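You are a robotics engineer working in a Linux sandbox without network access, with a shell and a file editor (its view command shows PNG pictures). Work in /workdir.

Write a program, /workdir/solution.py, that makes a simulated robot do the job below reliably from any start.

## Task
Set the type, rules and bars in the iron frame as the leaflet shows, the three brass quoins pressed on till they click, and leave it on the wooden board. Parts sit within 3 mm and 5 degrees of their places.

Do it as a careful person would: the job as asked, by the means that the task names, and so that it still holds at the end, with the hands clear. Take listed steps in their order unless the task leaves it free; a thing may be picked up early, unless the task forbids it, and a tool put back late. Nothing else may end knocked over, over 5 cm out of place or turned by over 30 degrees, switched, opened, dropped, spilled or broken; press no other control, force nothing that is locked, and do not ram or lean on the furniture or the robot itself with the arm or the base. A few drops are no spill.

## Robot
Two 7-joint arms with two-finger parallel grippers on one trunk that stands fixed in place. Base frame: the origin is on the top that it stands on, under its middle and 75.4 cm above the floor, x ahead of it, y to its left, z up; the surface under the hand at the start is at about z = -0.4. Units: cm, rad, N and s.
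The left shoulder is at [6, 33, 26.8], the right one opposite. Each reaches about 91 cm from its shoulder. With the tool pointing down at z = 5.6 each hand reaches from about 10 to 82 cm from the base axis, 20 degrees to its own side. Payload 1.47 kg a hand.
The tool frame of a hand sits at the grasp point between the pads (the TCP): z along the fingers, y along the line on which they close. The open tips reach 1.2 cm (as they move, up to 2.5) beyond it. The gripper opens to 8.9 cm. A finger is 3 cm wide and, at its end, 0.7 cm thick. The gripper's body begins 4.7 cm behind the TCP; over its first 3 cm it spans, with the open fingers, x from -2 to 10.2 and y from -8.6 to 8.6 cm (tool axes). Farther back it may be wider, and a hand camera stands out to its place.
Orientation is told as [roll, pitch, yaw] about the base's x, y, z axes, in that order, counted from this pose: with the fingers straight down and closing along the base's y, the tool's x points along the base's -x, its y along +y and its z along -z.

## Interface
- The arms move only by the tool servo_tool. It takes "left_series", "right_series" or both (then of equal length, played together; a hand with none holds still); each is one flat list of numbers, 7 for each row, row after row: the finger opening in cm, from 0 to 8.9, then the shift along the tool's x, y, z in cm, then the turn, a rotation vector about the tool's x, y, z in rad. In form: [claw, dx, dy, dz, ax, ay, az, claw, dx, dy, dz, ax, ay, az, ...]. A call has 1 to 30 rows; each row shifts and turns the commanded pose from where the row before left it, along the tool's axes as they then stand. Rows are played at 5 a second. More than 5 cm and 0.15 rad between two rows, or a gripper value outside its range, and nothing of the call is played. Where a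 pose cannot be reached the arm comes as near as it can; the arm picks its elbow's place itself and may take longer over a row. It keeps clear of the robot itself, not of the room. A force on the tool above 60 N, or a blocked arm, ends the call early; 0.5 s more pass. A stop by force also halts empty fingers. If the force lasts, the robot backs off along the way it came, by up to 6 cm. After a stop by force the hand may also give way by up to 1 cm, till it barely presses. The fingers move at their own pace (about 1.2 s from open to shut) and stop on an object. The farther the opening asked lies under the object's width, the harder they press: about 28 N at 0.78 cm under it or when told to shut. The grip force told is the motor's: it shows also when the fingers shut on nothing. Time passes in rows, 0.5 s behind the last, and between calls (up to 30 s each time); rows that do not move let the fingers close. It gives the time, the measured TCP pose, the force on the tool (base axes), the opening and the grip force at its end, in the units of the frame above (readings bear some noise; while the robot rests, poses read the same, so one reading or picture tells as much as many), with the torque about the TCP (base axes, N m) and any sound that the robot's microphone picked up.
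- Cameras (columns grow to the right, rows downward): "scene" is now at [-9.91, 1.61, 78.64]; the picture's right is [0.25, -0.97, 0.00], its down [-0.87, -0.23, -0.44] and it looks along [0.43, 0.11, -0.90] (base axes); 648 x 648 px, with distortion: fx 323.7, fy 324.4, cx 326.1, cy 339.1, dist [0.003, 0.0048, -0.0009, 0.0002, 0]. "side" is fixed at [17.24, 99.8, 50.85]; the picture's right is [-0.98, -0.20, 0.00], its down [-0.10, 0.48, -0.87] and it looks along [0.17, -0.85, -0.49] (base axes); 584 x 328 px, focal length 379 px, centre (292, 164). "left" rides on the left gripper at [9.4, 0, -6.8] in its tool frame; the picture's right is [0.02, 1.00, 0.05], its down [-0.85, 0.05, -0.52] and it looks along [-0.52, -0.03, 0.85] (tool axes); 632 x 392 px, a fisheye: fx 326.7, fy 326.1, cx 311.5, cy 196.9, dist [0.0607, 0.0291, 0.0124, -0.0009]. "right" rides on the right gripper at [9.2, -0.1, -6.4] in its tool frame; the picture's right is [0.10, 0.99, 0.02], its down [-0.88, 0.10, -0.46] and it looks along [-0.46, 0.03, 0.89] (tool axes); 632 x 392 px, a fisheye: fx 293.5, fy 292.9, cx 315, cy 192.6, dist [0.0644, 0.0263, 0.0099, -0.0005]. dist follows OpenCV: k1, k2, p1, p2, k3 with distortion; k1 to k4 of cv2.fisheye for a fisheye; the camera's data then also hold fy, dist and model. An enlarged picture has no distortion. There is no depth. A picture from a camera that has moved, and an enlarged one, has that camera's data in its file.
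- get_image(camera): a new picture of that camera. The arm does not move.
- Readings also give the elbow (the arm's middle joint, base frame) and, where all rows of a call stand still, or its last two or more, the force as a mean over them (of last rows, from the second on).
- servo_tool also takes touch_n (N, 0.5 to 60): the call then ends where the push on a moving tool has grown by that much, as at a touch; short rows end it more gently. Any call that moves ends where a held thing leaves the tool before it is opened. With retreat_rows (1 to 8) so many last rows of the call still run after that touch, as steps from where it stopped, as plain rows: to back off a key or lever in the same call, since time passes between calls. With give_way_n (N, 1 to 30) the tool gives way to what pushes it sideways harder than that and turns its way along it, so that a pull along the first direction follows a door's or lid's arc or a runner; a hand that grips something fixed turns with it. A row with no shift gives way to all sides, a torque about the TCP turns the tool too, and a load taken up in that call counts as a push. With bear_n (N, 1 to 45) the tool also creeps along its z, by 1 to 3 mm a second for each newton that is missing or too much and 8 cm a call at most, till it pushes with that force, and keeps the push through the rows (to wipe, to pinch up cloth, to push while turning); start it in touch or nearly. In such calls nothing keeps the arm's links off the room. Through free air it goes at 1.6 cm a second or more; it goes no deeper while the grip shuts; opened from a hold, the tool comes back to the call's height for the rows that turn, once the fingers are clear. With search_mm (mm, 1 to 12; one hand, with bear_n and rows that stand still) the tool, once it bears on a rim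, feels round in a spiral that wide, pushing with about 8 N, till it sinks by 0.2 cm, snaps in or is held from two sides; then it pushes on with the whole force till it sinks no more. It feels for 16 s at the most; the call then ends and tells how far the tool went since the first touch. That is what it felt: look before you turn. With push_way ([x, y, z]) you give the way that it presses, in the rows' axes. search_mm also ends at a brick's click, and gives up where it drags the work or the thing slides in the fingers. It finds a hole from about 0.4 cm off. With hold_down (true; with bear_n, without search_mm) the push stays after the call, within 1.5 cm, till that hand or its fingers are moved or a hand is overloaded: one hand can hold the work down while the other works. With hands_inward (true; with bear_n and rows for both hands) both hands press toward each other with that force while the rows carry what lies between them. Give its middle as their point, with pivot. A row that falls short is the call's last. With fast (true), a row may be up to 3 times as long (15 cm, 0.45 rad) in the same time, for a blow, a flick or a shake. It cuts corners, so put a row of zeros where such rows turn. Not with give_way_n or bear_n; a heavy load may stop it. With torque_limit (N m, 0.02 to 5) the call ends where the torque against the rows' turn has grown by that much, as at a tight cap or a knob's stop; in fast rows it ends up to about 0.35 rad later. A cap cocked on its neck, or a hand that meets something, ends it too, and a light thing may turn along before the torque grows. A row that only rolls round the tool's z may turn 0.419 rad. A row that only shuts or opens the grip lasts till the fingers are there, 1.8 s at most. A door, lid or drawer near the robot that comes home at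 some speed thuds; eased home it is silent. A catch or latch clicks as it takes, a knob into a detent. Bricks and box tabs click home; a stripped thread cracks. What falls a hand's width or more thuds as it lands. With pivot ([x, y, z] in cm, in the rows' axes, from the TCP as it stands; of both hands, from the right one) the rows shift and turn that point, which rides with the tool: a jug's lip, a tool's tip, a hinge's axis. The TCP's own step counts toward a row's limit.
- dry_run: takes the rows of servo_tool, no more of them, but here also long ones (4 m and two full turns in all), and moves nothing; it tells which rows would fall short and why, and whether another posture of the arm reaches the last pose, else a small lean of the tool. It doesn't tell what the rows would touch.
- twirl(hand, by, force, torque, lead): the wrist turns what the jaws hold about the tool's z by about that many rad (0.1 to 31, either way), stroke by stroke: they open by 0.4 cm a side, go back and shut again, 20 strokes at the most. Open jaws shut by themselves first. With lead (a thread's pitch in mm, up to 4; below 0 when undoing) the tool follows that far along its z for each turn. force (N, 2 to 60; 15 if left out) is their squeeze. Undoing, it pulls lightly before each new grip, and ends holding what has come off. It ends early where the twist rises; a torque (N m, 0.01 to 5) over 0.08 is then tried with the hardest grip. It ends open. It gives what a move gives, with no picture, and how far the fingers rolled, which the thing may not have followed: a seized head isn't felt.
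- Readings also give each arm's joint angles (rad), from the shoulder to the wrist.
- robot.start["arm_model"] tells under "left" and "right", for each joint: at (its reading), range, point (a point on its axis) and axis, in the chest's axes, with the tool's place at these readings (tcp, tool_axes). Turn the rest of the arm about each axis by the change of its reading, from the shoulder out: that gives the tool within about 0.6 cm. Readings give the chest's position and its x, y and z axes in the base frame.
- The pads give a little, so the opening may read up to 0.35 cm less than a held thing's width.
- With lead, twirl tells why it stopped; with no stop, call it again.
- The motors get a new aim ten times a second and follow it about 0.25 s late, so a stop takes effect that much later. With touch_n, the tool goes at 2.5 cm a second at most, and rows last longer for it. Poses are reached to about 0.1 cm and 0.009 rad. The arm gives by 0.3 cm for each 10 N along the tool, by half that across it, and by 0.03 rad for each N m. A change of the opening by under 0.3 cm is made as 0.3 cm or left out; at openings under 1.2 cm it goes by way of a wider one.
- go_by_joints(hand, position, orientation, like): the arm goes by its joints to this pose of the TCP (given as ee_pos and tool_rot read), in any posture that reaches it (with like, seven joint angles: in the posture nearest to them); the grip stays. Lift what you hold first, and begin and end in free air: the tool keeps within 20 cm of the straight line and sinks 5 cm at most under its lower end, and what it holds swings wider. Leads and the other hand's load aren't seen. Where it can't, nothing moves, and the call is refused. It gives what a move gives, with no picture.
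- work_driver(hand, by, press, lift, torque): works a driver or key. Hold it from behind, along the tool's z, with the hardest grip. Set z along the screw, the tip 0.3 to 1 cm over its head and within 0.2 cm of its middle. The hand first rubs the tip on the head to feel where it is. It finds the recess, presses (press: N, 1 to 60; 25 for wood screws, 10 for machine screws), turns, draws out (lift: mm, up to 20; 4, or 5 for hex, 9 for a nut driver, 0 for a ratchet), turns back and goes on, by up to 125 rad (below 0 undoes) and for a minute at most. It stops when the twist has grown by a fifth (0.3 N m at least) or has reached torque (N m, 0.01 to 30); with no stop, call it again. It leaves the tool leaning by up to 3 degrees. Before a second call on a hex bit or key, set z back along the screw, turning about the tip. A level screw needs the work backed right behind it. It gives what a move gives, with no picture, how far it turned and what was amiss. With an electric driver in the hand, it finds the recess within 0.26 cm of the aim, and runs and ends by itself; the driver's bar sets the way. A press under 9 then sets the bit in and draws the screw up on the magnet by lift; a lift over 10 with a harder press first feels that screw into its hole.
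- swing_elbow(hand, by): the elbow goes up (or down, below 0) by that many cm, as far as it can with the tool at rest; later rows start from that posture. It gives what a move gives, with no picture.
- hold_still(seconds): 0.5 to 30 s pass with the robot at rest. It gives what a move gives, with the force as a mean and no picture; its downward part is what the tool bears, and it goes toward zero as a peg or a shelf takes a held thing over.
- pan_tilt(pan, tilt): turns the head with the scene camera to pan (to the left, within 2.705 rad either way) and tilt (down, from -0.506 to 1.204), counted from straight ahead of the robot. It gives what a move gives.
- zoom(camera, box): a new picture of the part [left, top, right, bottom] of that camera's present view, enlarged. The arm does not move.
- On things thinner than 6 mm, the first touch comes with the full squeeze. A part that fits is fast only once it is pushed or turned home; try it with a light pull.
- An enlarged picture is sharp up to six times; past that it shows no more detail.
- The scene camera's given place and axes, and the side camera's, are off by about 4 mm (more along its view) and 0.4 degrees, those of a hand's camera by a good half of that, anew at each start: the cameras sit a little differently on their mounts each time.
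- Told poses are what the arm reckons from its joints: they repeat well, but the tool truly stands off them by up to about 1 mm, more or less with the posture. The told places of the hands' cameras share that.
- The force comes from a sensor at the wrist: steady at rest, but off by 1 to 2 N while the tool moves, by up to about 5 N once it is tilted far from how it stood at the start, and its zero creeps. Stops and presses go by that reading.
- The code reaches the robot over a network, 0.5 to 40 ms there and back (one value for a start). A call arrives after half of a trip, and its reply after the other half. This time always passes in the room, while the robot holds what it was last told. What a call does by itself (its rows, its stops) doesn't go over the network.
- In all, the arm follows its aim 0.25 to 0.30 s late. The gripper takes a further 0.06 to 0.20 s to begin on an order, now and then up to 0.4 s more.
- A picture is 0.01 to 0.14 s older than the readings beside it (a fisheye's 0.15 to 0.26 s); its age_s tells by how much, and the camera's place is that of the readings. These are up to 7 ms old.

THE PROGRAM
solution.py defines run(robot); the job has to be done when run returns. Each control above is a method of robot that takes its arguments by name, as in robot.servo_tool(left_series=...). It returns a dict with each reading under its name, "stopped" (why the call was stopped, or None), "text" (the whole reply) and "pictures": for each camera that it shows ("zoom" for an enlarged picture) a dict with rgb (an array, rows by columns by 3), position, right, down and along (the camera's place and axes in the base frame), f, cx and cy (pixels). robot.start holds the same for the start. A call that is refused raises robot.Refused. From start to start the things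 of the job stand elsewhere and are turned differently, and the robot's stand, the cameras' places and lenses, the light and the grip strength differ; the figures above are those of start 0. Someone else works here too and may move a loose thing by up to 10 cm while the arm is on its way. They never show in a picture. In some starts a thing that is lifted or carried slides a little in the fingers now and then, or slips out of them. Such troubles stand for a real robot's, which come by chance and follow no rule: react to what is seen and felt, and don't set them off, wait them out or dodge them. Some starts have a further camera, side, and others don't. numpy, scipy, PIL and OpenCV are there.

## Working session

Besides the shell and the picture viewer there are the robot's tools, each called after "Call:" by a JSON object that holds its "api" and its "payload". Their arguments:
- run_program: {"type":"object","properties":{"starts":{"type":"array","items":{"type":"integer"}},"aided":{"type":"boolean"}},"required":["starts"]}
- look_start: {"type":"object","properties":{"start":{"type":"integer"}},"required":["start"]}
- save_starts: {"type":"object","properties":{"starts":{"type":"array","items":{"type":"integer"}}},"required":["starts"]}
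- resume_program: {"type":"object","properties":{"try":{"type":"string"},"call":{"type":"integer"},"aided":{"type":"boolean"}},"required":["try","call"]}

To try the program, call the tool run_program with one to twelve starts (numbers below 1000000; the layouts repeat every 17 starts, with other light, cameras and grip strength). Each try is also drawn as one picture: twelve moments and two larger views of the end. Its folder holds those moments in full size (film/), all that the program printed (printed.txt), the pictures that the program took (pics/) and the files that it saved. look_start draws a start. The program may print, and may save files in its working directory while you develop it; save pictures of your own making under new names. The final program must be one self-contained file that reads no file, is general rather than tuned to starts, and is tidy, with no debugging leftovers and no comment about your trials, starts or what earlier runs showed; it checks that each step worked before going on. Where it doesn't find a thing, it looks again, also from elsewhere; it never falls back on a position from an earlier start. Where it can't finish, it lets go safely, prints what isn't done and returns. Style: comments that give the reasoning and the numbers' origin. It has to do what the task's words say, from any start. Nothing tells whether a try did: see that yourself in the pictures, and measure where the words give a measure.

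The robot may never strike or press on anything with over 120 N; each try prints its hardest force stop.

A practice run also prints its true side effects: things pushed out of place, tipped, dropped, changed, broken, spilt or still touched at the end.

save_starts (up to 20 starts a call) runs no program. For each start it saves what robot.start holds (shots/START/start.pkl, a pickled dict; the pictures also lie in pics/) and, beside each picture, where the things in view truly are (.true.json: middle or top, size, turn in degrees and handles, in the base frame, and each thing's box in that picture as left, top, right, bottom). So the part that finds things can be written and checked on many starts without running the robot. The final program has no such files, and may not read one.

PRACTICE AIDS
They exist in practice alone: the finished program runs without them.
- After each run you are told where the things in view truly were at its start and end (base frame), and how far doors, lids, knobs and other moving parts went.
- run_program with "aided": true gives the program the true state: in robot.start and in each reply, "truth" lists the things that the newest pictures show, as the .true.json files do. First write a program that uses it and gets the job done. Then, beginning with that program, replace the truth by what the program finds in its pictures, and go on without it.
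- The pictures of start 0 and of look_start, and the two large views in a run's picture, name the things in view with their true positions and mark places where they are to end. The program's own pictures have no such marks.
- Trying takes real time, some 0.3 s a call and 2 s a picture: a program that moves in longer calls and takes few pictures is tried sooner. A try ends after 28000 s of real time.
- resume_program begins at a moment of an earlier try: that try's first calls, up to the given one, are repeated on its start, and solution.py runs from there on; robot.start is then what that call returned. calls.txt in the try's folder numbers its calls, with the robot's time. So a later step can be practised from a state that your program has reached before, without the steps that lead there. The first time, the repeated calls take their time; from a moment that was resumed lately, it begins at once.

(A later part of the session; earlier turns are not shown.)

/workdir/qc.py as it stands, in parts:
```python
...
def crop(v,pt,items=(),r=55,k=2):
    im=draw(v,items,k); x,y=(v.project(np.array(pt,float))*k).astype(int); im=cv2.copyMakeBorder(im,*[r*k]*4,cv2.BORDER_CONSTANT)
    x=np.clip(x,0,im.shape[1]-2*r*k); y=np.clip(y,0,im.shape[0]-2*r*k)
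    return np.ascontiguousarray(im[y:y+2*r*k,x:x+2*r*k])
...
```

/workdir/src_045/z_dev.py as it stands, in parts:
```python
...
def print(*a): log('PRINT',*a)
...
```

View /workdir/runs/046_start277/film.png

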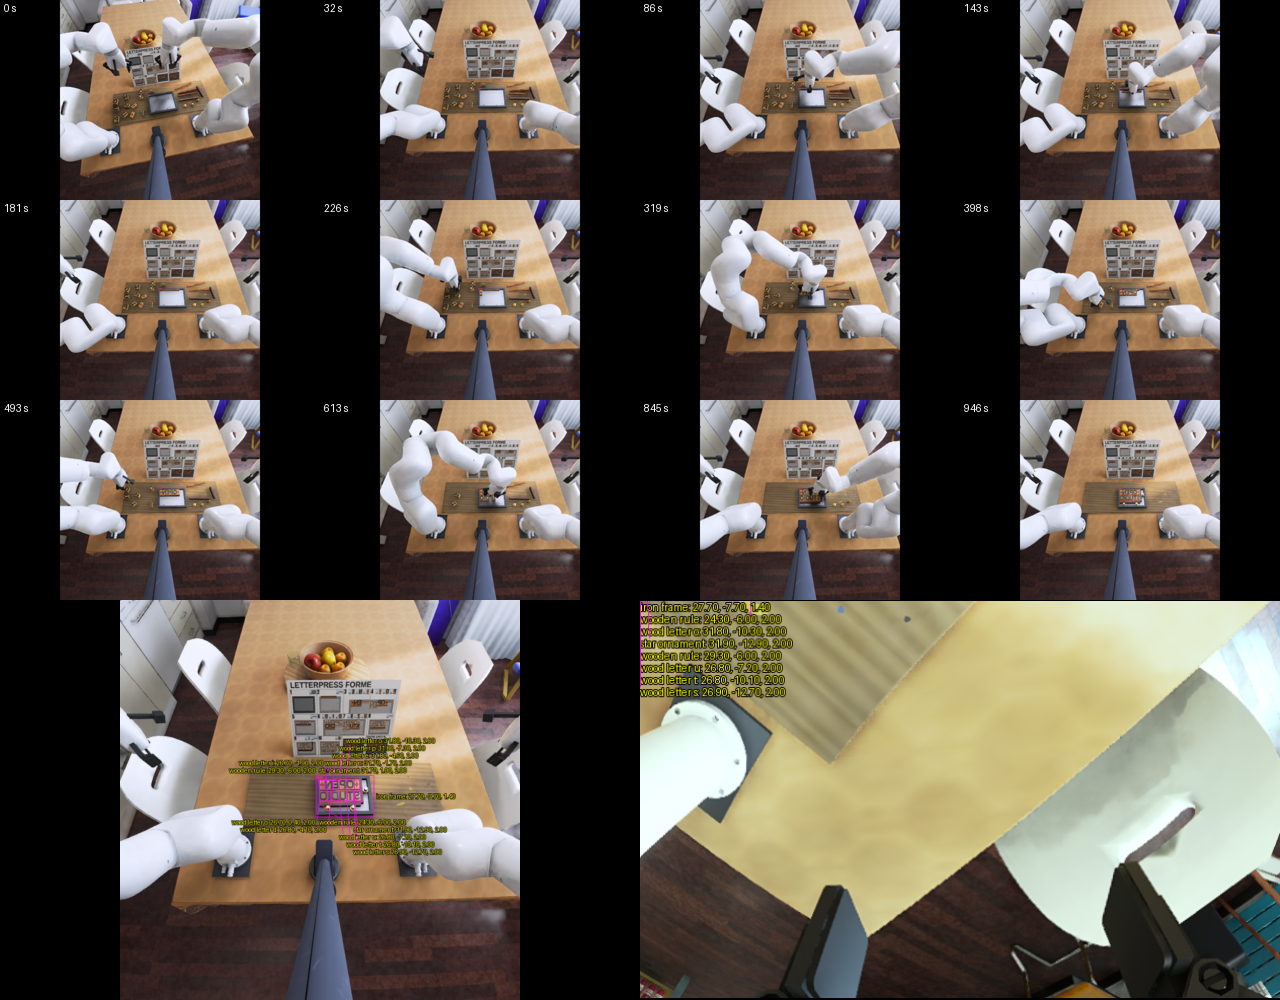

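View /workdir/end_a.png

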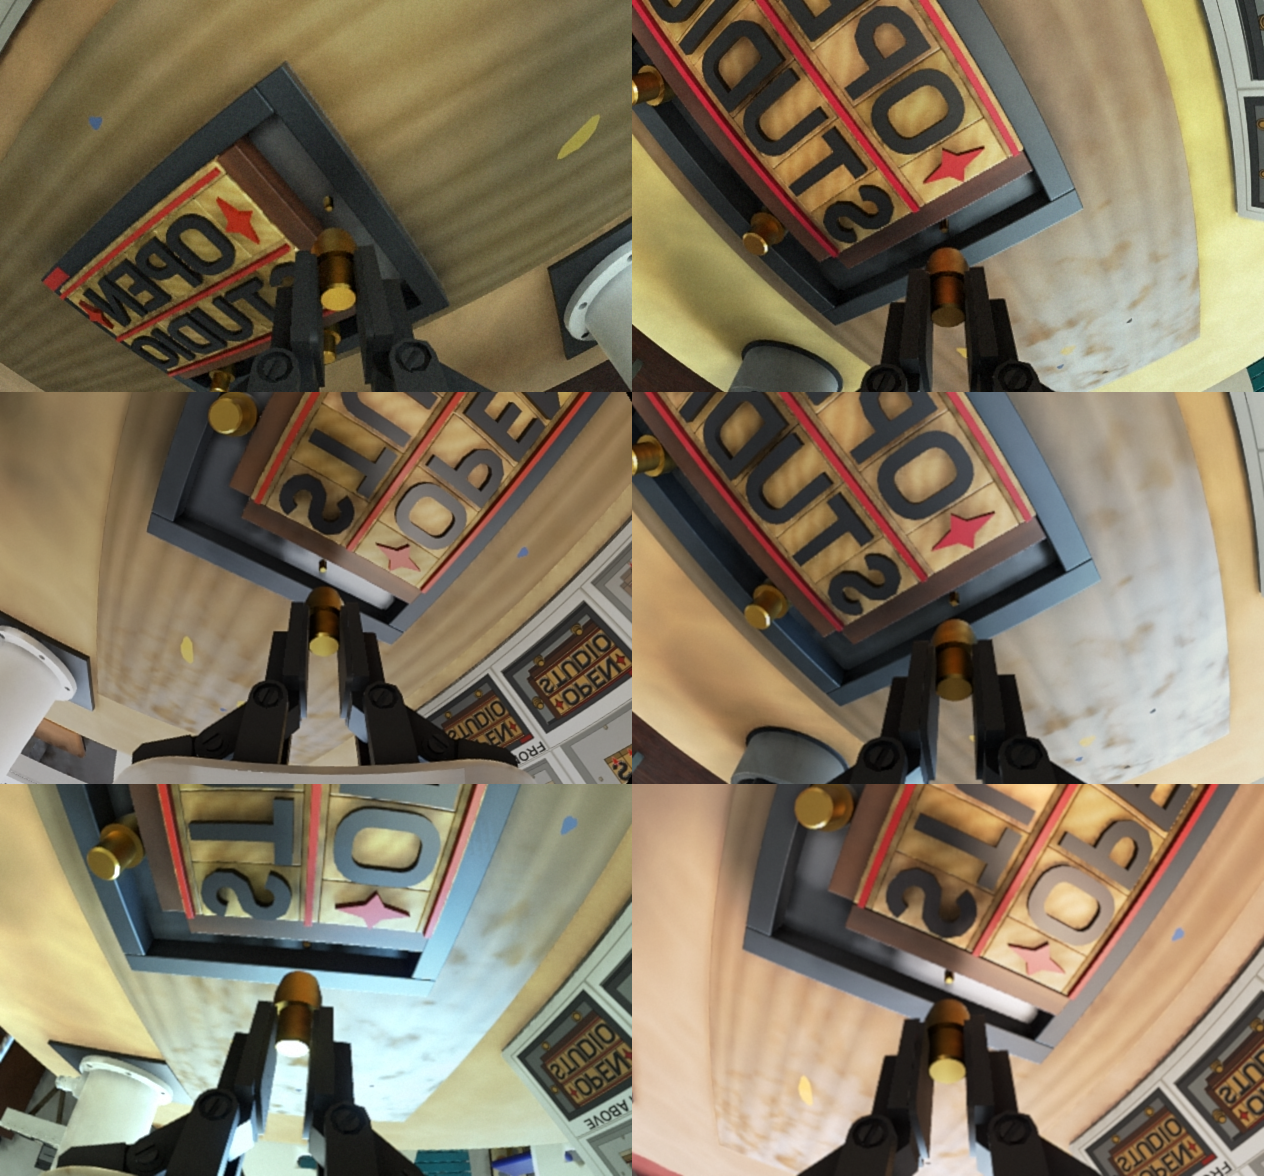

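View /workdir/end_b.png

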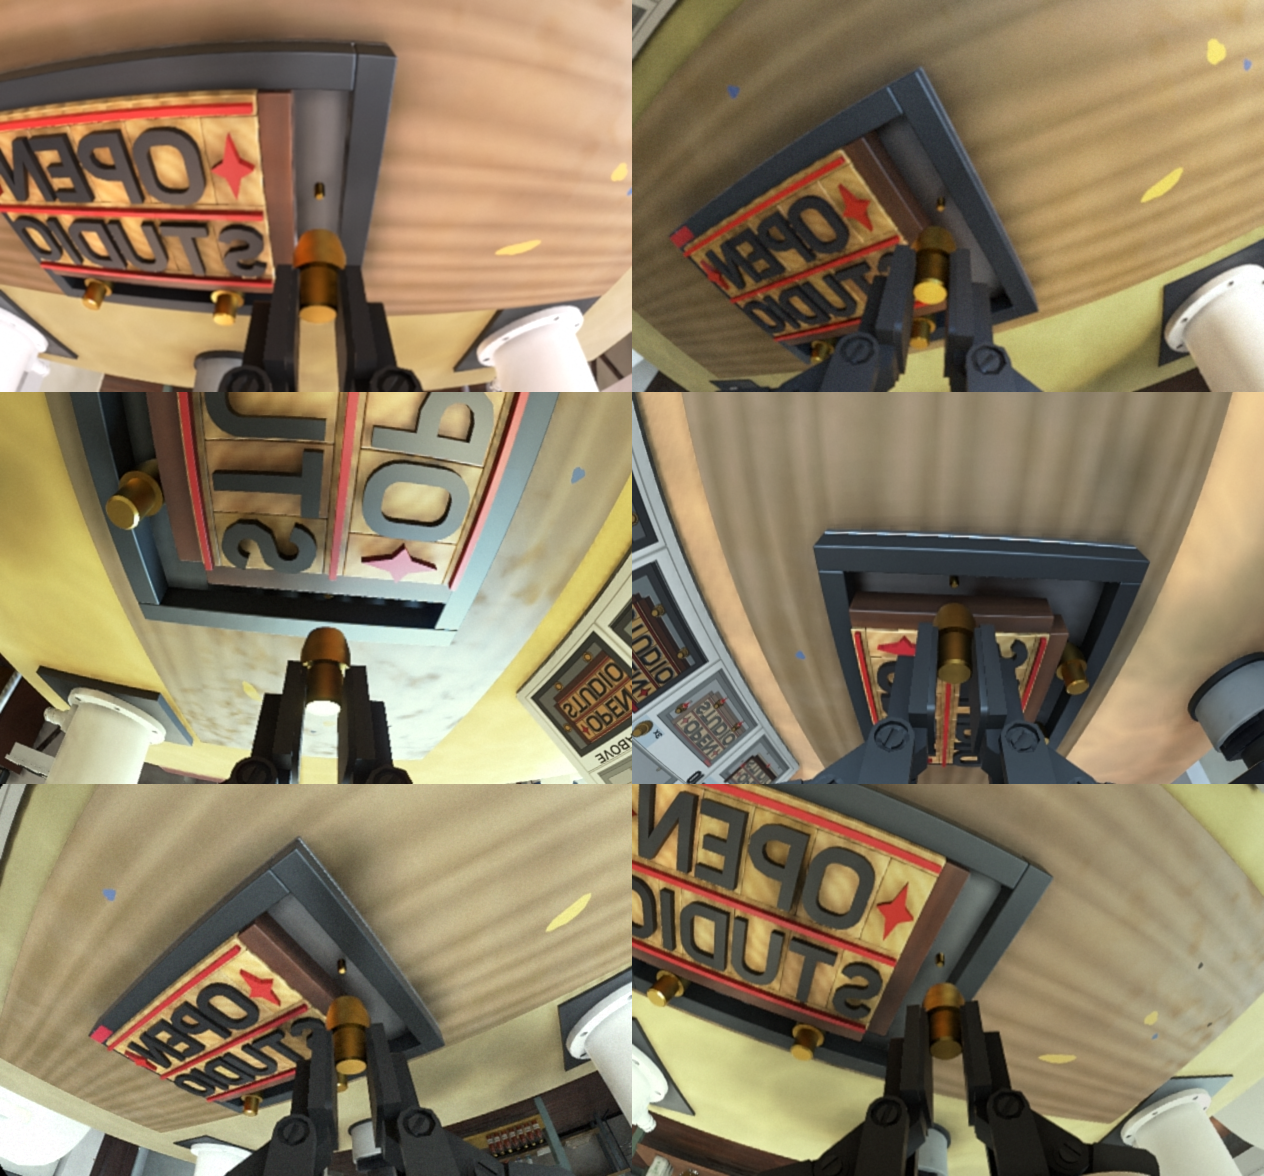

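```bash
cd /workdir && tail -12 runs/046_start277/calls.txt | cut -c1-260; for s in $(seq 277 288); do echo "$s clicks: $(grep -ci click runs/046_start$s/calls.txt) thuds: $(grep -ci thud runs/046_start$s/calls.txt)"; done
python3 - <<'E'
from PIL import Image, ImageDraw
import glob
W=Image.new('RGB',(4*400,3*320))
for k,s in enumerate(range(277,289)):
    f=sorted(glob.glob(f'runs/046_start{s}/film/*.png'))[-1]
    im=Image.open(f).convert('RGB')
    if k==0: print(im.size)
    w,h=im.size
    c=im.crop((int(w*.33),int(h*.35),int(w*.68),int(h*.63))).resize((400,320),Image.LANCZOS)
    ImageDraw.Draw(c).text((4,4),str(s),fill=(255,255,0))
    W.paste(c,(400*(k%4),320*(k//4)))
W.save('end_c.png')
E
grep -n "def \|^class " solution.py | tail -60
```

```text
659 932.6 s servo_tool
660 933.9 s servo_tool
661 935.1 s servo_tool
662 935.9 s servo_tool
663 936.8 s servo_tool
664 937.6 s servo_tool
665 938.3 s servo_tool
666 939.1 s servo_tool
667 940.0 s servo_tool
668 940.8 s servo_tool
669 942.8 s servo_tool
670 946.3 s servo_tool
277 clicks: 0 thuds: 0
278 clicks: 0 thuds: 0
279 clicks: 0 thuds: 0
280 clicks: 0 thuds: 0
281 clicks: 0 thuds: 0
282 clicks: 0 thuds: 0
283 clicks: 0 thuds: 0
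284 clicks: 0 thuds: 0
285 clicks: 0 thuds: 0
286 clicks: 0 thuds: 0
287 clicks: 0 thuds: 0
288 clicks: 0 thuds: 0
(640, 400)
1213:    def discover(self, view, spots, reach):
1229:    def survey(self, views):
1246:    def follow_frame(self, arm, view):
1261:    def measure(self, arm, view, part, reach=1.3):
1274:    def inspect(self, arm, part):
1292:    def look_around(self, spot):
1302:    def look_for(self, kind, spot):
1312:        def doubt(box):
1333:    def likely_spots(self, kind, last):
1345:    def search(self, kind, last):
1365:    def disturbed(self, views, near):
1388:    def loosen(self, place, pose):
1392:    def check_set(self, views, near):
1399:    def calibrate_arm(self, arm):
1403:        def look_from(quarter, height, aside):
1432:    def get_ready(self):
1469:def holds(part):
1504:def receptions(part, width):
1509:    def outline(pose, closed):
1524:class Handler(Bench):
1527:    def __init__(self, robot):
1532:    def reaches(self, arm, pose):
1541:    def choose_grasp(self, part, goals, to_pass):
1568:    def take(self, part, goals, to_pass=False):
1591:    def close_on(self, part, grasp):
1609:    def carry(self, goal):
1622:    def check_hold(self):
1642:    def lower(self, down):
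1651:    def release(self, floor, by=RELEASE):
1663:    def put_aside(self):
1683:    def hand_over(self):
1695:        def room(meeting):
1718:    def move_aside(self, part, turning=False):
1732:    def drag_clear(self, part):
1738:        def merit(shift):
1759:    def make_room(self, part):
1769:    def lift_clear(self):
1781:    def recover(self):
1798:    def let_go(self):
1819:class Job(Handler):
1824:    def bring(self, home):
1835:    def set_down(self, home):
1839:        def merit(pose):
1864:    def lay_bar(self, home):
1872:        def merit(pose):
1895:    def offsets(self, part, place):
1901:    def able(self, arm, options):
1910:    def stroke(self, arm, part, place):
1942:    def push(self, arm, part, place):
1968:    def end_grip(self, arm, rule):
1976:    def draw_up(self, arm, rule, place):
1996:    def slide_home(self, arm, part, place):
2035:    def put_on_pin(self, home):
2061:    def press_home(self, arm, part, place, clicks):
2082:    def fetch(self, parts, place):
2093:    def nearly_home(self, part, place):
2098:    def advance(self, place, anew):
2124:    def open_places(self):
2127:    def work(self):
2153:def run(robot):
```

View /workdir/end_c.png

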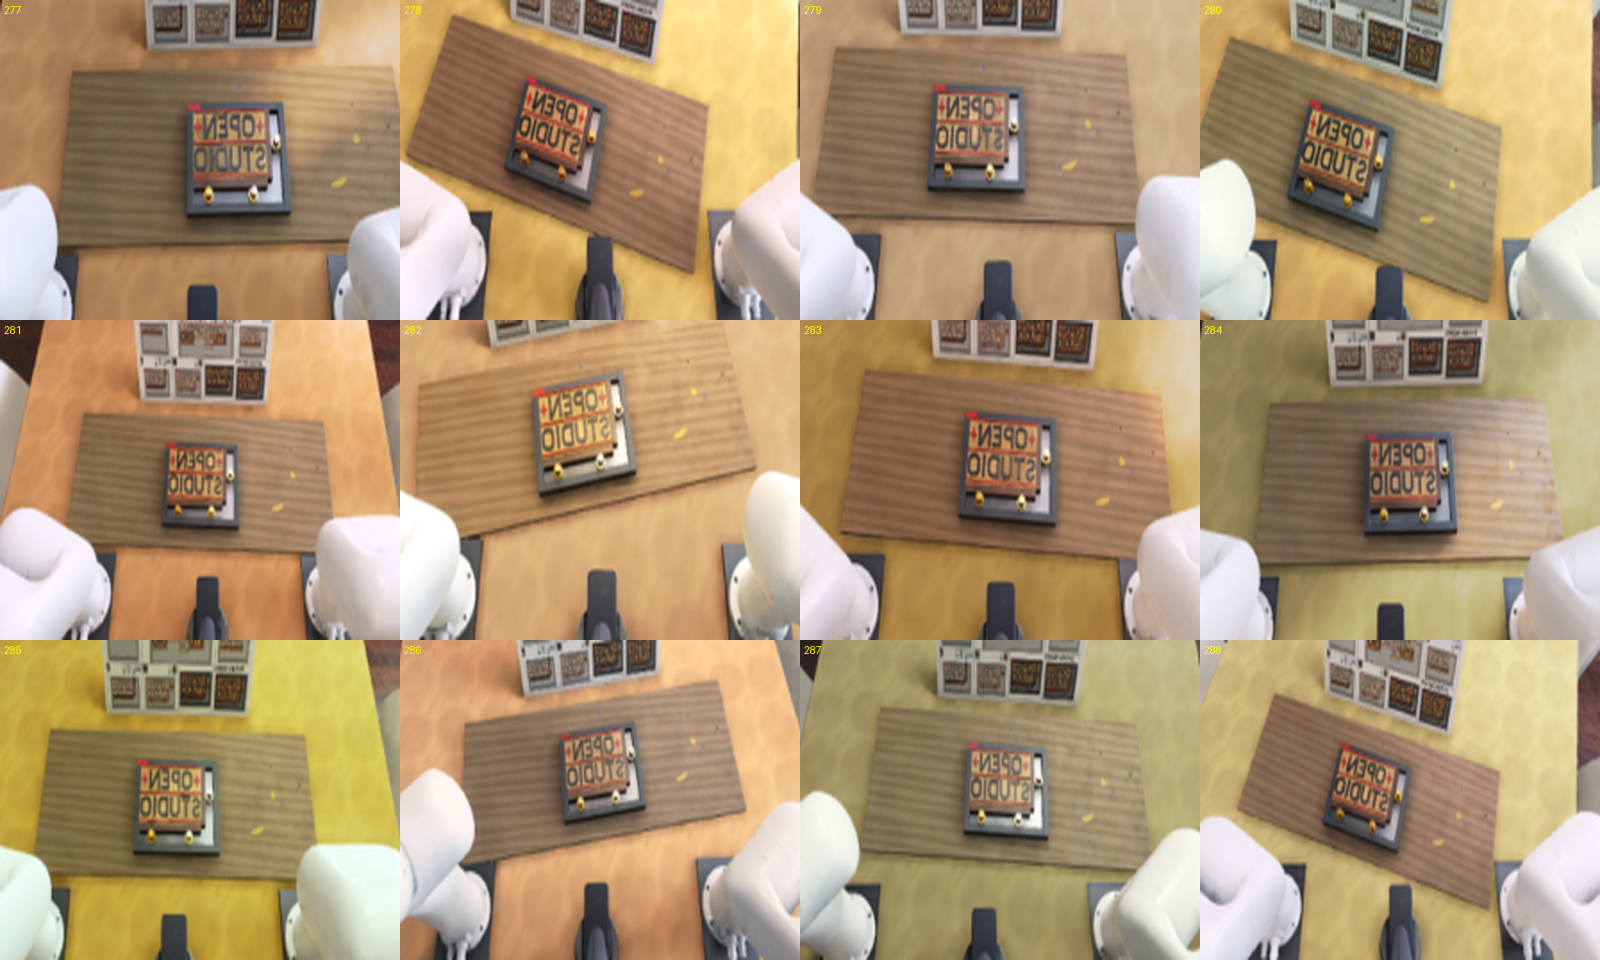

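```bash
cd /workdir && sed -n 1893,1900p solution.py && sed -n 1994,2164p solution.py
```

```text
    # -- sliding it home

    def offsets(self, part, place):
        """How far a part in the frame still has to go along the two ways home, and its twist."""
        pose = inverse(self.frame) @ part.pose
        twist = part.shape.period and wrap(yaw_of(pose) - yaw_of(place.pose), part.shape.period)
        return HOMEWARD @ (place.pose - pose)[:3, 3], twist

        return arm

    def slide_home(self, arm, part, place):
        """Push the part towards the red corner till it is seen to be in its place.

        A quoin has only 1 mm to spare, so the last push on a bar has to be against the type.
        """
        self.subject, bar, snug = part, part.shape.stuff == "hardwood", False
        for pushes in range(7):
            gaps, _ = self.offsets(part, place)
            if not pushes or part.kind == "rule":
                far = part.kind == "rule" and gaps[1] > 0.55
                arm, over = self.end_grip(arm, part) if far else self.stroke(arm, part, place)[:2]
                arm.travel(shifted(over, Z * 3.5), over[2, 3] + 3.5, WIDE)
            view, felt = arm.look(), part.pose
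            self.follow_frame(arm, view)
            if not (self.measure(arm, view, part, 0.4) or self.measure(arm, view, part, 2)):
                raise Trouble(f"the {part.kind} is not where it was put")
            if snug:
                # The type's shadow on the bar, some 5 mm wide, can pass for its edge: go by touch.
                across = np.clip((inverse(part.pose) @ felt)[1, 3], -0.6, 0.6)
                part.pose = part.pose @ flat_pose(0, across, 0)
            gaps, twist = self.offsets(part, place)
            # What has been pushed home again and again may use the whole allowance.
            slack = SLACK if pushes < 5 else 0.3
            in_place = abs(gaps).max() < slack and abs(twist) < slack / 5   # 2.3 degrees at first
            if in_place and (snug or not bar):
                self.loose.remove(part)
                self.set[place] = Part(part.kind, inverse(self.frame) @ part.pose)
                if any(self.disturbed([view], part.box())):
                    self.check_set(self.look_around(part.pose[:3, 3])[1], part.box())
                return
            if part.kind == "rule" and gaps[1] > 0.55:
                arm = self.draw_up(arm, part, place)
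            else:
                arm, way = self.push(arm, part, place)
                snug = bar and abs(way @ part.pose[:3, 1]) > 0.7
        raise Trouble(f"the {part.kind} does not go home")

    # -- locking up

    def put_on_pin(self, home):
        """The hole takes the pin from 1.5 mm off, so tries 2 mm apart leave no gap."""
        (arm, _, width, _, _), part = self.held
        self.follow_frame(arm, self.carry(self.frame @ home))
        seat = self.frame @ home @ inverse(part.pose)
        tries = [0.2 * np.array([i + j / 2, j * 0.87, 0])
                 for i in range(-2, 3) for j in range(-2, 3)]
        arm.move(shifted(seat, Z * 3), step=1.5)
        heights = []
        for offset in sorted(tries, key=np.linalg.norm)[:19]:
            arm.move(shifted(seat, offset + Z * 1.9), step=1.0)
            arm.feel(shifted(seat, offset - Z * 0.2), step=0.2)
            if not arm.holds(width):
                raise Trouble("the quoin left the fingers")
            heights.append(arm.pose[2, 3] - seat[2, 3])
            if heights[-1] < 0.45:      # its widest part has passed the rim
                return self.release(BED, 0.6)
            arm.rise(0.6)
            if len(heights) >= 7 and min(heights) < PIN_HIGH - 0.1:
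                break       # the pin has been in the hole, so the outer tries are of no use
        # Either it sits askew in the fingers or the bar beside the pin is not quite home.
        for place, bar in list(self.set.items()):
            if bar.shape.stuff == "hardwood" and bar.box().distance(home[:3, 3]) < 1.5:
                self.loosen(place, self.frame @ bar.pose)
        raise Trouble("the quoin does not go down on its pin")

    def press_home(self, arm, part, place, clicks):
        """The pads cannot pass on enough force, so the shut fingertips press on the knob."""
        self.subject = part
        knob = apply(self.frame @ place.pose, Z * (place.shape.size[2] + tip_reach(0)))
        knob = make_pose(knob, tool_axes(heading_of(arm.aim)))
        arm.travel(shifted(knob, Z * 1.2), knob[2, 3] + 1.2, 0)
        arm.grip(0)
        for most in (44, 50):       # a push fit takes up to 42 N
            if arm.clicks == clicks:
                if arm.feel(shifted(knob, -Z * 0.4), step=0.15):
                    raise Trouble("the quoin is not on its pin")
                arm.press(most)
                arm.move(shifted(knob, Z * 1.2), step=0.6)
        arm.rise(2)
        if arm.clicks == clicks:
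            raise Trouble("the quoin does not click")
        self.loose.remove(part)
        self.set[place] = place

    # -- the steps

    def fetch(self, parts, place):
        """Take whichever of the parts the fingers can get at."""
        goals = [self.frame @ place.pose @ flat_pose(0, 0, 0, yaw)
                 for yaw in np.arange(0, 6, place.shape.period or PI / 3)]
        for part in parts[:-1]:
            try:
                return self.take(part, goals)
            except Hemmed:
                continue
        return self.take(parts[-1], goals)

    def nearly_home(self, part, place):
        gaps, twist = self.offsets(part, place)
        near = abs(gaps).max() < 0.4 if part.kind == "quoin" else abs(gaps - 1).max() < 1.5
        return near and abs(twist) < 0.3 and part.face_up() and self.lies_flat(part)

    def advance(self, place, anew):
        """Do the next thing towards filling the place; `anew` takes up even a part near it."""
        parts = sorted((part for part in self.loose if part.kind == place.kind),
                       key=lambda part: mismatch(part.pose, self.frame)[0])
        if not parts:
            return self.search(place.kind, self.frame[:3, 3])
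        inside = Box(self.frame, (*CORNER, 0), (*-CORNER, 9))
        strays = [part for part in self.loose if part.box().gap(inside) < 0]
        part = min(parts, key=lambda part: (not self.nearly_home(part, place), part not in strays))
        for other in strays:
            if other is not part:
                return self.move_aside(other)
        if not part.face_up():
            return self.move_aside(part, turning=True)
        if self.nearly_home(part, place) and not anew:
            arm = self.nearest_arm(part.pose[:3, 3])
            clicks = arm.clicks
        else:
            grasp = self.fetch(strays or [part for part in parts if part.face_up()], place)
            arm, clicks = grasp.arm, grasp.arm.clicks
            put = {"wood": self.set_down, "hardwood": self.lay_bar, "brass": self.put_on_pin}
            part = put[place.shape.stuff](inverse(self.frame) @ grasp.goal)
        if place.kind == "quoin":
            return self.press_home(arm, part, place, clicks)
        return self.slide_home(arm, part, place)

    def open_places(self):
        return [place for place in PLACES if place not in self.set]

    def work(self):
        """Fill the places in order, giving up on one after a dozen moves."""
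        moves, troubles, upset = Counter(), Counter(), False
        while self.open_places() and moves[self.open_places()[0]] < 12:
            place = self.open_places()[0]
            try:
                if upset:
                    self.recover()
                    upset = False
                    continue
                if not moves[place]:
                    for arm in self.arms:
                        arm.mishaps = []
                anew = troubles[place] % 3 == 2
                try:
                    self.advance(place, anew)
                except Hemmed:
                    troubles[place] += anew
                    self.make_room(self.subject)
            except Trouble as trouble:
                print(trouble)
                troubles[place] += 1
                upset = True
            moves[place] += 1


def run(robot):
    job = Job(robot)
    try:
        job.get_ready()
        job.work()
    except Exception as reason:     # whatever went wrong, the hands have to let go and stand off
        print(reason)
    job.let_go()
    if job.open_places():
        print("Not set:", ", ".join(place.kind for place in job.open_places()))
    else:
        print("The forme is set and all three quoins have clicked.")
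```

```bash
cd /workdir && sed -n 140,330p solution.py; sed -n 1363,1398p solution.py; grep -n -i "click" solution.py; ls *.py *.sh
```

```text
# A part's own origin is the middle of its foot.

BODY, TYPE_HIGH, LINE = 2.0, 2.33, 4.2      # a block's height, that with its relief, its length
FRAME_SIZE, WALL, BED = (22.2, 16.9, 2.0), 1.4, 0.5     # BED: thickness of the frame's floor
BOARD_HALF, BOARD_THICK = np.array([41, 15]), 0.9
CORNER = np.array([WALL - FRAME_SIZE[0] / 2, FRAME_SIZE[1] / 2 - WALL])    # inside the red mark
HOMEWARD = np.array([-X, Y])        # the ways to that corner, in the frame's axes
PINS = [(-6.44, -6.04), (3.16, -6.04), (8.66, 1.61)]
PIN_RADIUS, PIN_HIGH = 0.23, 0.95
QUOIN_PROFILE = [(0.8, 0.0), (1.0, 0.95), (1.0, 1.6), (0.7, 1.6), (0.7, 3.1)]    # radius, z


def rounded(x, y, r, quarters):
    """Corner arcs of radius r of the rectangle +-x, +-y; quarter 0 is the upper right one."""
    points = []
    for q in quarters:
        sx, sy = ((1, 1), (-1, 1), (-1, -1), (1, -1))[q]
        points += [(sx * (x - r) + r * np.cos(a), sy * (y - r) + r * np.sin(a))
                   for a in (q + np.linspace(0, 1, 5)) * PI / 2]
    return points


def with_half_turn(points):
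    return points + [(-x, -y) for x, y in points]


def rectangle(x, y):
    return with_half_turn([(x, -y), (x, y)])


# Block width and the outlines of the mirrored relief, which lies to the left of each outline.
TYPE = {
    "star": (2.1, [with_half_turn([(.85, 0), (.32, .34), (0, 1.5), (-.32, .34)])]),
    "N": (3.3, [with_half_turn([(-1.45, 1.8), (-1.45, -1.8), (-.73, -1.8), (.83, .65),
                                (.83, -1.8)])]),
    "E": (2.5, [[(-1.05, 1.8), (-1.05, 1.18), (.43, 1.18), (.43, .31), (-.74, .31), (-.74, -.31),
                 (.43, -.31), (.43, -1.18), (-1.05, -1.18), (-1.05, -1.8), (1.05, -1.8),
                 (1.05, 1.8)]]),
    "P": (2.8, [[(1.2, 1.8), (-.1, 1.8), (-.75, 1.6), (-1.2, 1.02), (-1.2, .27), (-.75, -.32),
                 (-.1, -.53), (.58, -.53), (.58, -1.8), (1.2, -1.8)],
                [(.58, 1.18), (.58, .09), (-.05, .09), (-.4, .22), (-.58, .48), (-.58, .8),
                 (-.4, 1.06), (-.05, 1.18)]]),
    "O": (3.2, [rounded(1.4, 1.8, 1.17, (0, 1, 2, 3)),
                rounded(.78, 1.18, .55, (0, 1, 2, 3))[::-1]]),
    "I": (1.4, [rectangle(.32, 1.8)]),
    "D": (3.1, [rounded(1.35, 1.8, 1.17, (1, 2)) + [(1.35, -1.8), (1.35, 1.8)],
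                (rounded(.73, 1.18, .55, (1, 2)) + [(.73, -1.18), (.73, 1.18)])[::-1]]),
    "U": (3.0, [[(-.68, 1.8), (-1.3, 1.8)] + rounded(1.3, 1.8, 1.17, (2, 3))
                + [(1.3, 1.8), (.68, 1.8)] + rounded(.68, 1.18, .55, (2, 3))[::-1]]),
    "T": (2.75, [[(1.18, 1.8), (-1.18, 1.8), (-1.18, 1.18), (-.31, 1.18), (-.31, -1.8),
                  (.31, -1.8), (.31, 1.18), (1.18, 1.18)]]),
    "S": (2.55, [with_half_turn([(.69, 1.59), (.02, 1.8), (-.61, 1.63), (-1, 1.2), (-1.07, .95),
                                 (-.48, .77), (-.28, 1.11), (0, 1.18), (.29, 1.09), (.45, .87),
                                 (.44, .65), (.13, .45), (-.67, .13), (-1.06, -.41),
                                 (-1.06, -1.07)])]),
}


class Shape:
    """A solid, as points along its edges.

    Each point has the normals of the two faces that meet there and shows when the
    number of those that face the camera lies in its range.  `marked` points outline
    the relief, whose `ink` ("dark" or "red") tells which way the colour changes.
    """

    def __init__(self, size, stuff, ink=None, period=PI):
        self.size, self.stuff, self.ink = np.array(size, float), stuff, ink
        self.period = period        # the turn after which it looks the same; 0 if it is round
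        # How far its block may seem to reach into others; a round thing does not fill its block.
        self.overlap = 0.28 if period else 0.65
        self.slender, self.rows = size[0] > 5 * size[1], []

    def line(self, a, b, one, two, facing=(1, 2), marked=False, count=None):
        a, b = np.array(a, float), np.array(b, float)
        # Short edges get more than their share of points: they alone tell where a bar ends.
        count = count or int(np.clip(np.linalg.norm(b - a) / 0.45, 6, 24))
        for share in (np.arange(count) + 0.5) / count:
            self.rows.append([*(a + (b - a) * share), *unit(b - a), *one, *two, *facing, marked])

    def sides(self, outline):
        corners = np.c_[outline, np.zeros(len(outline))]
        for a, b in zip(corners, np.roll(corners, -1, 0)):
            yield a, b, np.cross(unit(b - a), Z)

    def block(self, high):
        for a, b, out in self.sides(rectangle(*self.size[:2] / 2)):
            self.line(a + Z * high, b + Z * high, Z, out)
            self.line(a, b, -Z, out)
            self.line(b, b + Z * high, out, unit(b - a), facing=(1, 1), count=3)
        return self

    def relief(self, outlines, low, high):
        # Where the relief's flank shows, its colour ends at the foot, elsewhere at the top.
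        for a, b, out in itertools.chain(*map(self.sides, outlines)):
            count = int(np.clip(round(np.linalg.norm(b - a) / 0.22), 1, 30))
            self.line(a + Z * high, b + Z * high, Z, -out, (2, 2), True, count)
            self.line(a + Z * low, b + Z * low, Z, out, (2, 2), True, count)
        return self

    def finish(self):
        self.rows = np.array(self.rows)
        return self

    def edges(self, pose, eye):
        """The edge points that face the eye: places, directions, and which are marked."""
        sight = apply(inverse(pose), eye) - self.rows[:, :3]
        facing = sum((sight * self.rows[:, k:k + 3]).sum(1) > 0 for k in (6, 9))
        rows = self.rows[(facing >= self.rows[:, 12]) & (facing <= self.rows[:, 13])]
        return apply(pose, rows[:, :3]), rows[:, 3:6] @ pose[:3, :3].T, rows[:, 14] > 0

    def box(self, pose, grow=0.0):
        return Box(pose, self.size * (-.5, -.5, 0) - grow, self.size * (.5, .5, 1) + grow)


def frame_shape():
    shape = Shape(FRAME_SIZE, "iron", "red", 2 * PI).block(FRAME_SIZE[2])
    top = Z * FRAME_SIZE[2]
    for a, b, out in shape.sides(rectangle(*abs(CORNER))):
        shape.line(a + top, b + top, Z, Z)
        shape.line(a + Z * BED, b + Z * BED, Z, -out, facing=(2, 2))
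    mark = np.array(rectangle(1.45, 0.52)) + (-9.6, 7.75)
    return shape.relief([mark], top[2], top[2]).finish()


def quoin_shape(facets=24):
    radius, high = np.max(QUOIN_PROFILE, 0)
    shape = Shape((2 * radius, 2 * radius, high), "brass", period=0)
    for k in range(facets):
        before, out, after = (turn(Z * 2 * PI * (k + d) / facets) @ X for d in (-.5, 0, .5))
        along = np.cross(Z, out) * 0.05
        for (r0, z0), (r1, z1) in zip(QUOIN_PROFILE, QUOIN_PROFILE[1:]):
            if z1 > z0:
                slope = Z * (r0 - r1) / (z1 - z0)
                shape.line(out * r0 + Z * z0, out * r1 + Z * z1, before + slope, after + slope,
                           facing=(1, 1), count=4)
        # The knob, whose top is bevelled, hides the far side of the lower rims.
        rims = [*QUOIN_PROFILE[:3:2], (0.62, high)]
        for (r, z), face in zip(rims, (out - 0.3 * Z, out + 0.15 * Z, Z)):
            shape.line(out * r + Z * z - along, out * r + Z * z + along, face, face, count=1)
    return shape.finish()


def make_shapes():
    shapes = {"frame": frame_shape(), "quoin": quoin_shape()}
    for name, (width, outlines) in TYPE.items():
        shape = Shape((width, LINE, TYPE_HIGH), "wood", "red" if name == "star" else "dark",
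                      PI if name in ("star", "N", "O", "I", "S") else 2 * PI)
        shapes[name] = shape.block(BODY).relief(outlines, BODY, TYPE_HIGH).finish()
    rule = Shape((16.0, 0.8, TYPE_HIGH), "wood", "red").block(BODY)
    shapes["rule"] = rule.relief([rectangle(7.95, 0.13)], BODY, TYPE_HIGH).finish()
    for name, length in (("long bar", 16.0), ("short bar", 10.8)):
        shapes[name] = Shape((length, 1.2, 1.78), "hardwood").block(1.78).finish()
    return shapes


SHAPES = make_shapes()


# ---------------------------------------------------------------- seeing
# Pictures are kept as logarithms, so that neither exposure nor colour cast
# changes the step across an edge.

EDGE_STEP = 0.035       # the slope per pixel that counts as half an edge
# Brightness, warmth and redness.  Hue counts for more: the bars are as bright as the board.
TONES = np.float32([[1 / 3, 1 / 3, 1 / 3], [.8, 0, -.8], [1.4, -2.8, 1.4]]).T
# Weights of red, green and blue that make a step from wood to ink about as large as that.
# The letters are glossy: darker than the wood as a rule, but greyer or brighter where they glare.
INK = {"dark": np.float32([[-.42, -.16, .06], [-1, 0, .8], [-.4, 0, .6]]).T,
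       "red": np.float32([[.9, -1.5, .6]]).T}
YELLOW = np.float32([-.3, 1.3, -1])     # by these weights, brass is some 0.4 yellower than wood

SURE, LIKELY = 0.64, 0.42       # scores for finding a thing anew, and again where it was expected


class View:
    """A picture with its camera's geometry; `blocks` are solids known to be in the way."""

    def __init__(self, picture, blocks=()):
        self.picture, self.blocks = picture, list(blocks)
        self.log = np.log(cv2.GaussianBlur(np.float32(picture["rgb"]), (0, 0), 0.7) + 20)
        self.correct(np.zeros(6))

    def correct(self, error):
        """Allow for the camera's error on its mount: a shift and a turn, in its own axes."""
        axes = np.array([self.picture[k] for k in ("right", "down", "along")], float).T
        self.eye = np.array(self.picture["position"], float) + axes @ error[:3]
        self.axes = axes @ turn(error[3:])

    def project(self, points):
        return to_pixels(self.picture, (points - self.eye) @ self.axes)
        raise Lost(f"the {kind} is nowhere to be seen")

    def disturbed(self, views, near):
        """The places near a block whose parts these views show shifted or toppled.

        Only the last two that were set can topple; the others hold each other up.
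        """
        for place, part in self.set.items():
            shape, was = part.shape, self.frame @ part.pose
            blocks = self.in_the_way(part, was)
            clear = [view for view in views if in_sight(view, shape, was, blocks) > 0.5]
            if not clear or not shape.period or shape.box(was).gap(near) > 3:
                continue
            # Amid its neighbours a block has hardly any edges, but its letter still shows.
            if part.kind in TYPE and max(likeness(v, part.kind, was, blocks) for v in clear) > 0.45:
                continue
            stays = max(fit(view, shape, was, blocks)[1] for view in clear)
            pose, score = best(relocate(view, shape, was, 2, blocks) for view in clear)
            gaps = HOMEWARD @ (part.pose - inverse(self.frame) @ pose)[:3, 3]
            if score > max(LIKELY, stays + 0.15) and gaps.max() > 0.4 and gaps.min() > -0.3:
                yield place, pose
            elif stays < 0.35 and place in list(self.set)[-2:]:
                yield from ((later, self.frame @ self.set[later].pose) for later in self.set
                            if PLACES.index(later) >= PLACES.index(place) and later.shape.period)

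    def loosen(self, place, pose):
        del self.set[place]
        self.loose.append(Part(place.kind, pose))

    def check_set(self, views, near):
        """What has been knocked out of its place counts as loose again."""
        for place, pose in dict(self.disturbed(views, near)).items():
            self.loosen(place, pose)

    # -- getting ready

809:        self.aim, self.claw, self.clicks = self.pose, WIDE, 0
857:            self.clicks += bool(re.search("heard:.*(snap|click)", self.reply["text"]))
900:        """From a touch, bear down ever harder till it clicks or `most` is reached; then ease off.
905:        start, zero, clicks = self.aim, self.force, self.clicks
913:            if self.clicks > clicks or (self.force - zero)[2] > most or sunk > 0.7:
2061:    def press_home(self, arm, part, place, clicks):
2069:            if arm.clicks == clicks:
2075:        if arm.clicks == clicks:
2076:            raise Trouble("the quoin does not click")
2114:            clicks = arm.clicks
2117:            arm, clicks = grasp.arm, grasp.arm.clicks
2121:            return self.press_home(arm, part, place, clicks)
2164:        print("The forme is set and all three quoins have clicked.")
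b.sh
bf.sh
br.py
brs.sh
bs.sh
dev0.py
drops.py
e1.py
ed.py
exp_drop.py
fc.py
final_a.py
fv.py
hv.py
ih.py
lg.py
m2.py
m3.py
m4.py
meas.py
mont.py
q2.py
q3.py
q4.py
q5.py
q6.py
q7.py
q8.py
qc.py
qv.py
solution.py
st.py
stress.py
t.py
t1.py
t10.py
t11.py
t12.py
t13.py
t14.py
t15.py
t16.py
t17.py
t18.py
t19.py
t2.py
t20.py
t21.py
t22.py
t23.py
t24.py
t25.py
t26.py
t3.py
t4.py
t5.py
t6.py
t7.py
t8.py
t9.py
tq.sh
tr.py
truths.py
vis.py
```

```bash
cd /workdir && cmp solution.py final_a.py && echo same; ls runs | tail -3; echo ---; head -50 meas.py; echo ---; head -40 truths.py; echo ---; grep -n "SLACK" solution.py; grep -n -B2 -A28 "^def .*places\|^Place" solution.py | head -90; ls runs/046_start277/pics | grep -c true; ls runs/046_start277/pics | sed 's/^[0-9]*_//' | sort | uniq -c
```

```text
same
046_start286
046_start287
046_start288
---
import numpy as np, pickle, cv2
from scipy.spatial.transform import Rotation as Rot
from scipy.optimize import least_squares
from scipy.ndimage import map_coordinates
V=pickle.load(open('runs/005_start3/views.pkl','rb'))
def project(v,P,fix=np.zeros(6)):
    c=v[3]; Rt=v[2][1]
    R=np.array([c['right'],c['down'],c['along']]).T
    R=Rot.from_rotvec(Rt@fix[3:]).as_matrix()@R
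    d=(P-c['position']-Rt@fix[:3])@R; x=d[...,0]/d[...,2]; y=d[...,1]/d[...,2]
    if c.get('model')=='fisheye':
        r=np.hypot(x,y); t=np.arctan(r); k=c['dist']; sc=t*(1+k[0]*t**2+k[1]*t**4+k[2]*t**6+k[3]*t**8)/np.maximum(r,1e-9); x=x*sc;y=y*sc
    return np.stack([c['cx']+c['f']*x-.5, c['cy']+c.get('fy',c['f'])*y-.5],-1)
def world(p,L): return L@Rot.from_euler('z',p[3]).as_matrix().T+p[:3]
def hits(v,W,W2,fix,reach):
    q=project(v,W,fix); t=project(v,W2,fix)-q; t/=np.linalg.norm(t,axis=1)[:,None]; n=np.c_[-t[:,1],t[:,0]]
    s=np.arange(-reach-1,reach+1.01,.25); Q=q[:,None]+s[None,:,None]*n[:,None]
    im=cv2.GaussianBlur(v[3]['rgb'].astype(np.float32),(0,0),.7)
    pr=np.stack([map_coordinates(im[...,k],[Q[...,1],Q[...,0]],order=3,mode='nearest') for k in range(3)],-1)
    g=np.linalg.norm(pr[:,8:]-pr[:,:-8],axis=2); s=s[4:-4]; i=g.argmax(1)
    H,Wd=im.shape[:2]
    ok=(i>0)&(i<len(s)-1)&(g.max(1)>12)&(q[:,0]>4)&(q[:,1]>4)&(q[:,0]<Wd-5)&(q[:,1]<H-5)
    return q+s[i,None]*n,n,ok
def rect(w,l,z,n=25):
    c=np.array([[-w,-l],[w,-l],[w,l],[-w,l]])/2; t=np.linspace(.05,.95,n)[:,None]
    P=np.concatenate([c[i]+(c[(i+1)%4]-c[i])*t for i in range(4)]); T=np.repeat([[1,0,0],[0,1,0],[-1,0,0],[0,-1,0]],n,0)
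    return np.c_[P,np.full(len(P),z)],T
def ortho(v,p,w,l,z,fix,res=.02):
    x,y=np.meshgrid(np.arange(-w/2,w/2+1e-6,res),np.arange(l/2,-l/2-1e-6,-res))
    q=project(v,world(p,np.stack([x,y,x*0+z],-1)),fix).astype(np.float32)
    return cv2.remap(v[3]['rgb'],q[...,0],q[...,1],cv2.INTER_CUBIC)
if __name__=='__main__':
    def model(x):
        a=[rect(22.2,x[10],2),rect(x[11],x[12],2),rect(x[11],x[12],x[13])]
        return np.concatenate([i[0] for i in a]),np.concatenate([i[1] for i in a])
    x=np.r_[27.5,2.7,.85,np.radians(-86),np.zeros(6),16.9,19.4,14.1,.4]
    for reach in (8,6,4,3,2,2):
        L,T=model(x); H=[]
        for v in V[:6]:
            q,n,ok=hits(v,world(x,L),world(x,L+.01*T),x[4:10],reach)
            N=world(x,L+np.cross([0,0,1],T))-world(x,L); face=((v[3]['position']-world(x,L))*N).sum(1)>2
            ok[200:]&=face[200:]&(reach<5); H.append((q,n,ok))
        def res(x,split=False):
            L,T=model(x)
            r=[((project(v,world(x,L),x[4:10])-q)*n).sum(1)[ok] for v,(q,n,ok) in zip(V,H)]
            return r if split else np.concatenate(r+[x[4:7]/.2,x[7:10]/.004])
        lo=np.full(14,-99.);hi=-lo;lo[2:4]=.83,np.radians(-86.4);hi[2:4]=.86,np.radians(-85.9);x=least_squares(res,x,loss="cauchy",f_scale=reach/4,bounds=(lo,hi)).x
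        print(np.round(x[:3],3),np.degrees(x[3]).round(2),x[4:7].round(3),np.degrees(x[7:10]).round(2),x[10:].round(3),[(len(r),float(np.median(abs(r)).round(2))) for r in res(x,True)])
    np.save('calib3.npy',x)
    import mont
---
import json,os,numpy as np
def truth(s):
    T={}
    for c in ['scene','left','right','side']:
        f=f'shots/{s}/pics/000_{c}.true.json'
        if os.path.exists(f):
            for t in json.load(open(f))['things']:
                T[(t['name'],tuple(t.get('centre',t.get('top'))))]=t
    return [T[k] for k in sorted(T)]
if __name__=='__main__':
    S=sorted((int(s) for s in os.listdir('shots')),key=lambda s:(s%17,s))
    sizes=set()
    for s in S:
        T=truth(s); fr=T[0]; b=[t for t in T if 'top' in t][0]
        for t in T: sizes.add((t['name'],tuple(t['size']),t.get('tilt')))
        off=[(t['name'][-2:],t['centre'][:2],t['yaw'],round(float(np.hypot(t['centre'][0]-6,t['centre'][1]-33)),1)) for t in T if 'centre' in t and t['foot_top_z'][0]<fr['foot_top_z'][0]-.3]
        print(s%17,s,len(T),fr['centre'],fr['yaw'],os.path.exists(f'shots/{s}/pics/000_side.png'),off)
    for x in sorted(sizes,key=str):print(x)
---
1816:SLACK = 0.2             # two thirds of the 3 mm allowed; the rest is for the camera's error
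1920:        if part.shape.stuff == "hardwood" and gaps.max() < SLACK:
2018:            slack = SLACK if pushes < 5 else 0.3
0
     70 left.json
     70 left.png
     46 right.json
     46 right.png
      2 scene.json
      2 scene.png
      1 side.json
      1 side.png
      3 zoom.json
      3 zoom.png
```

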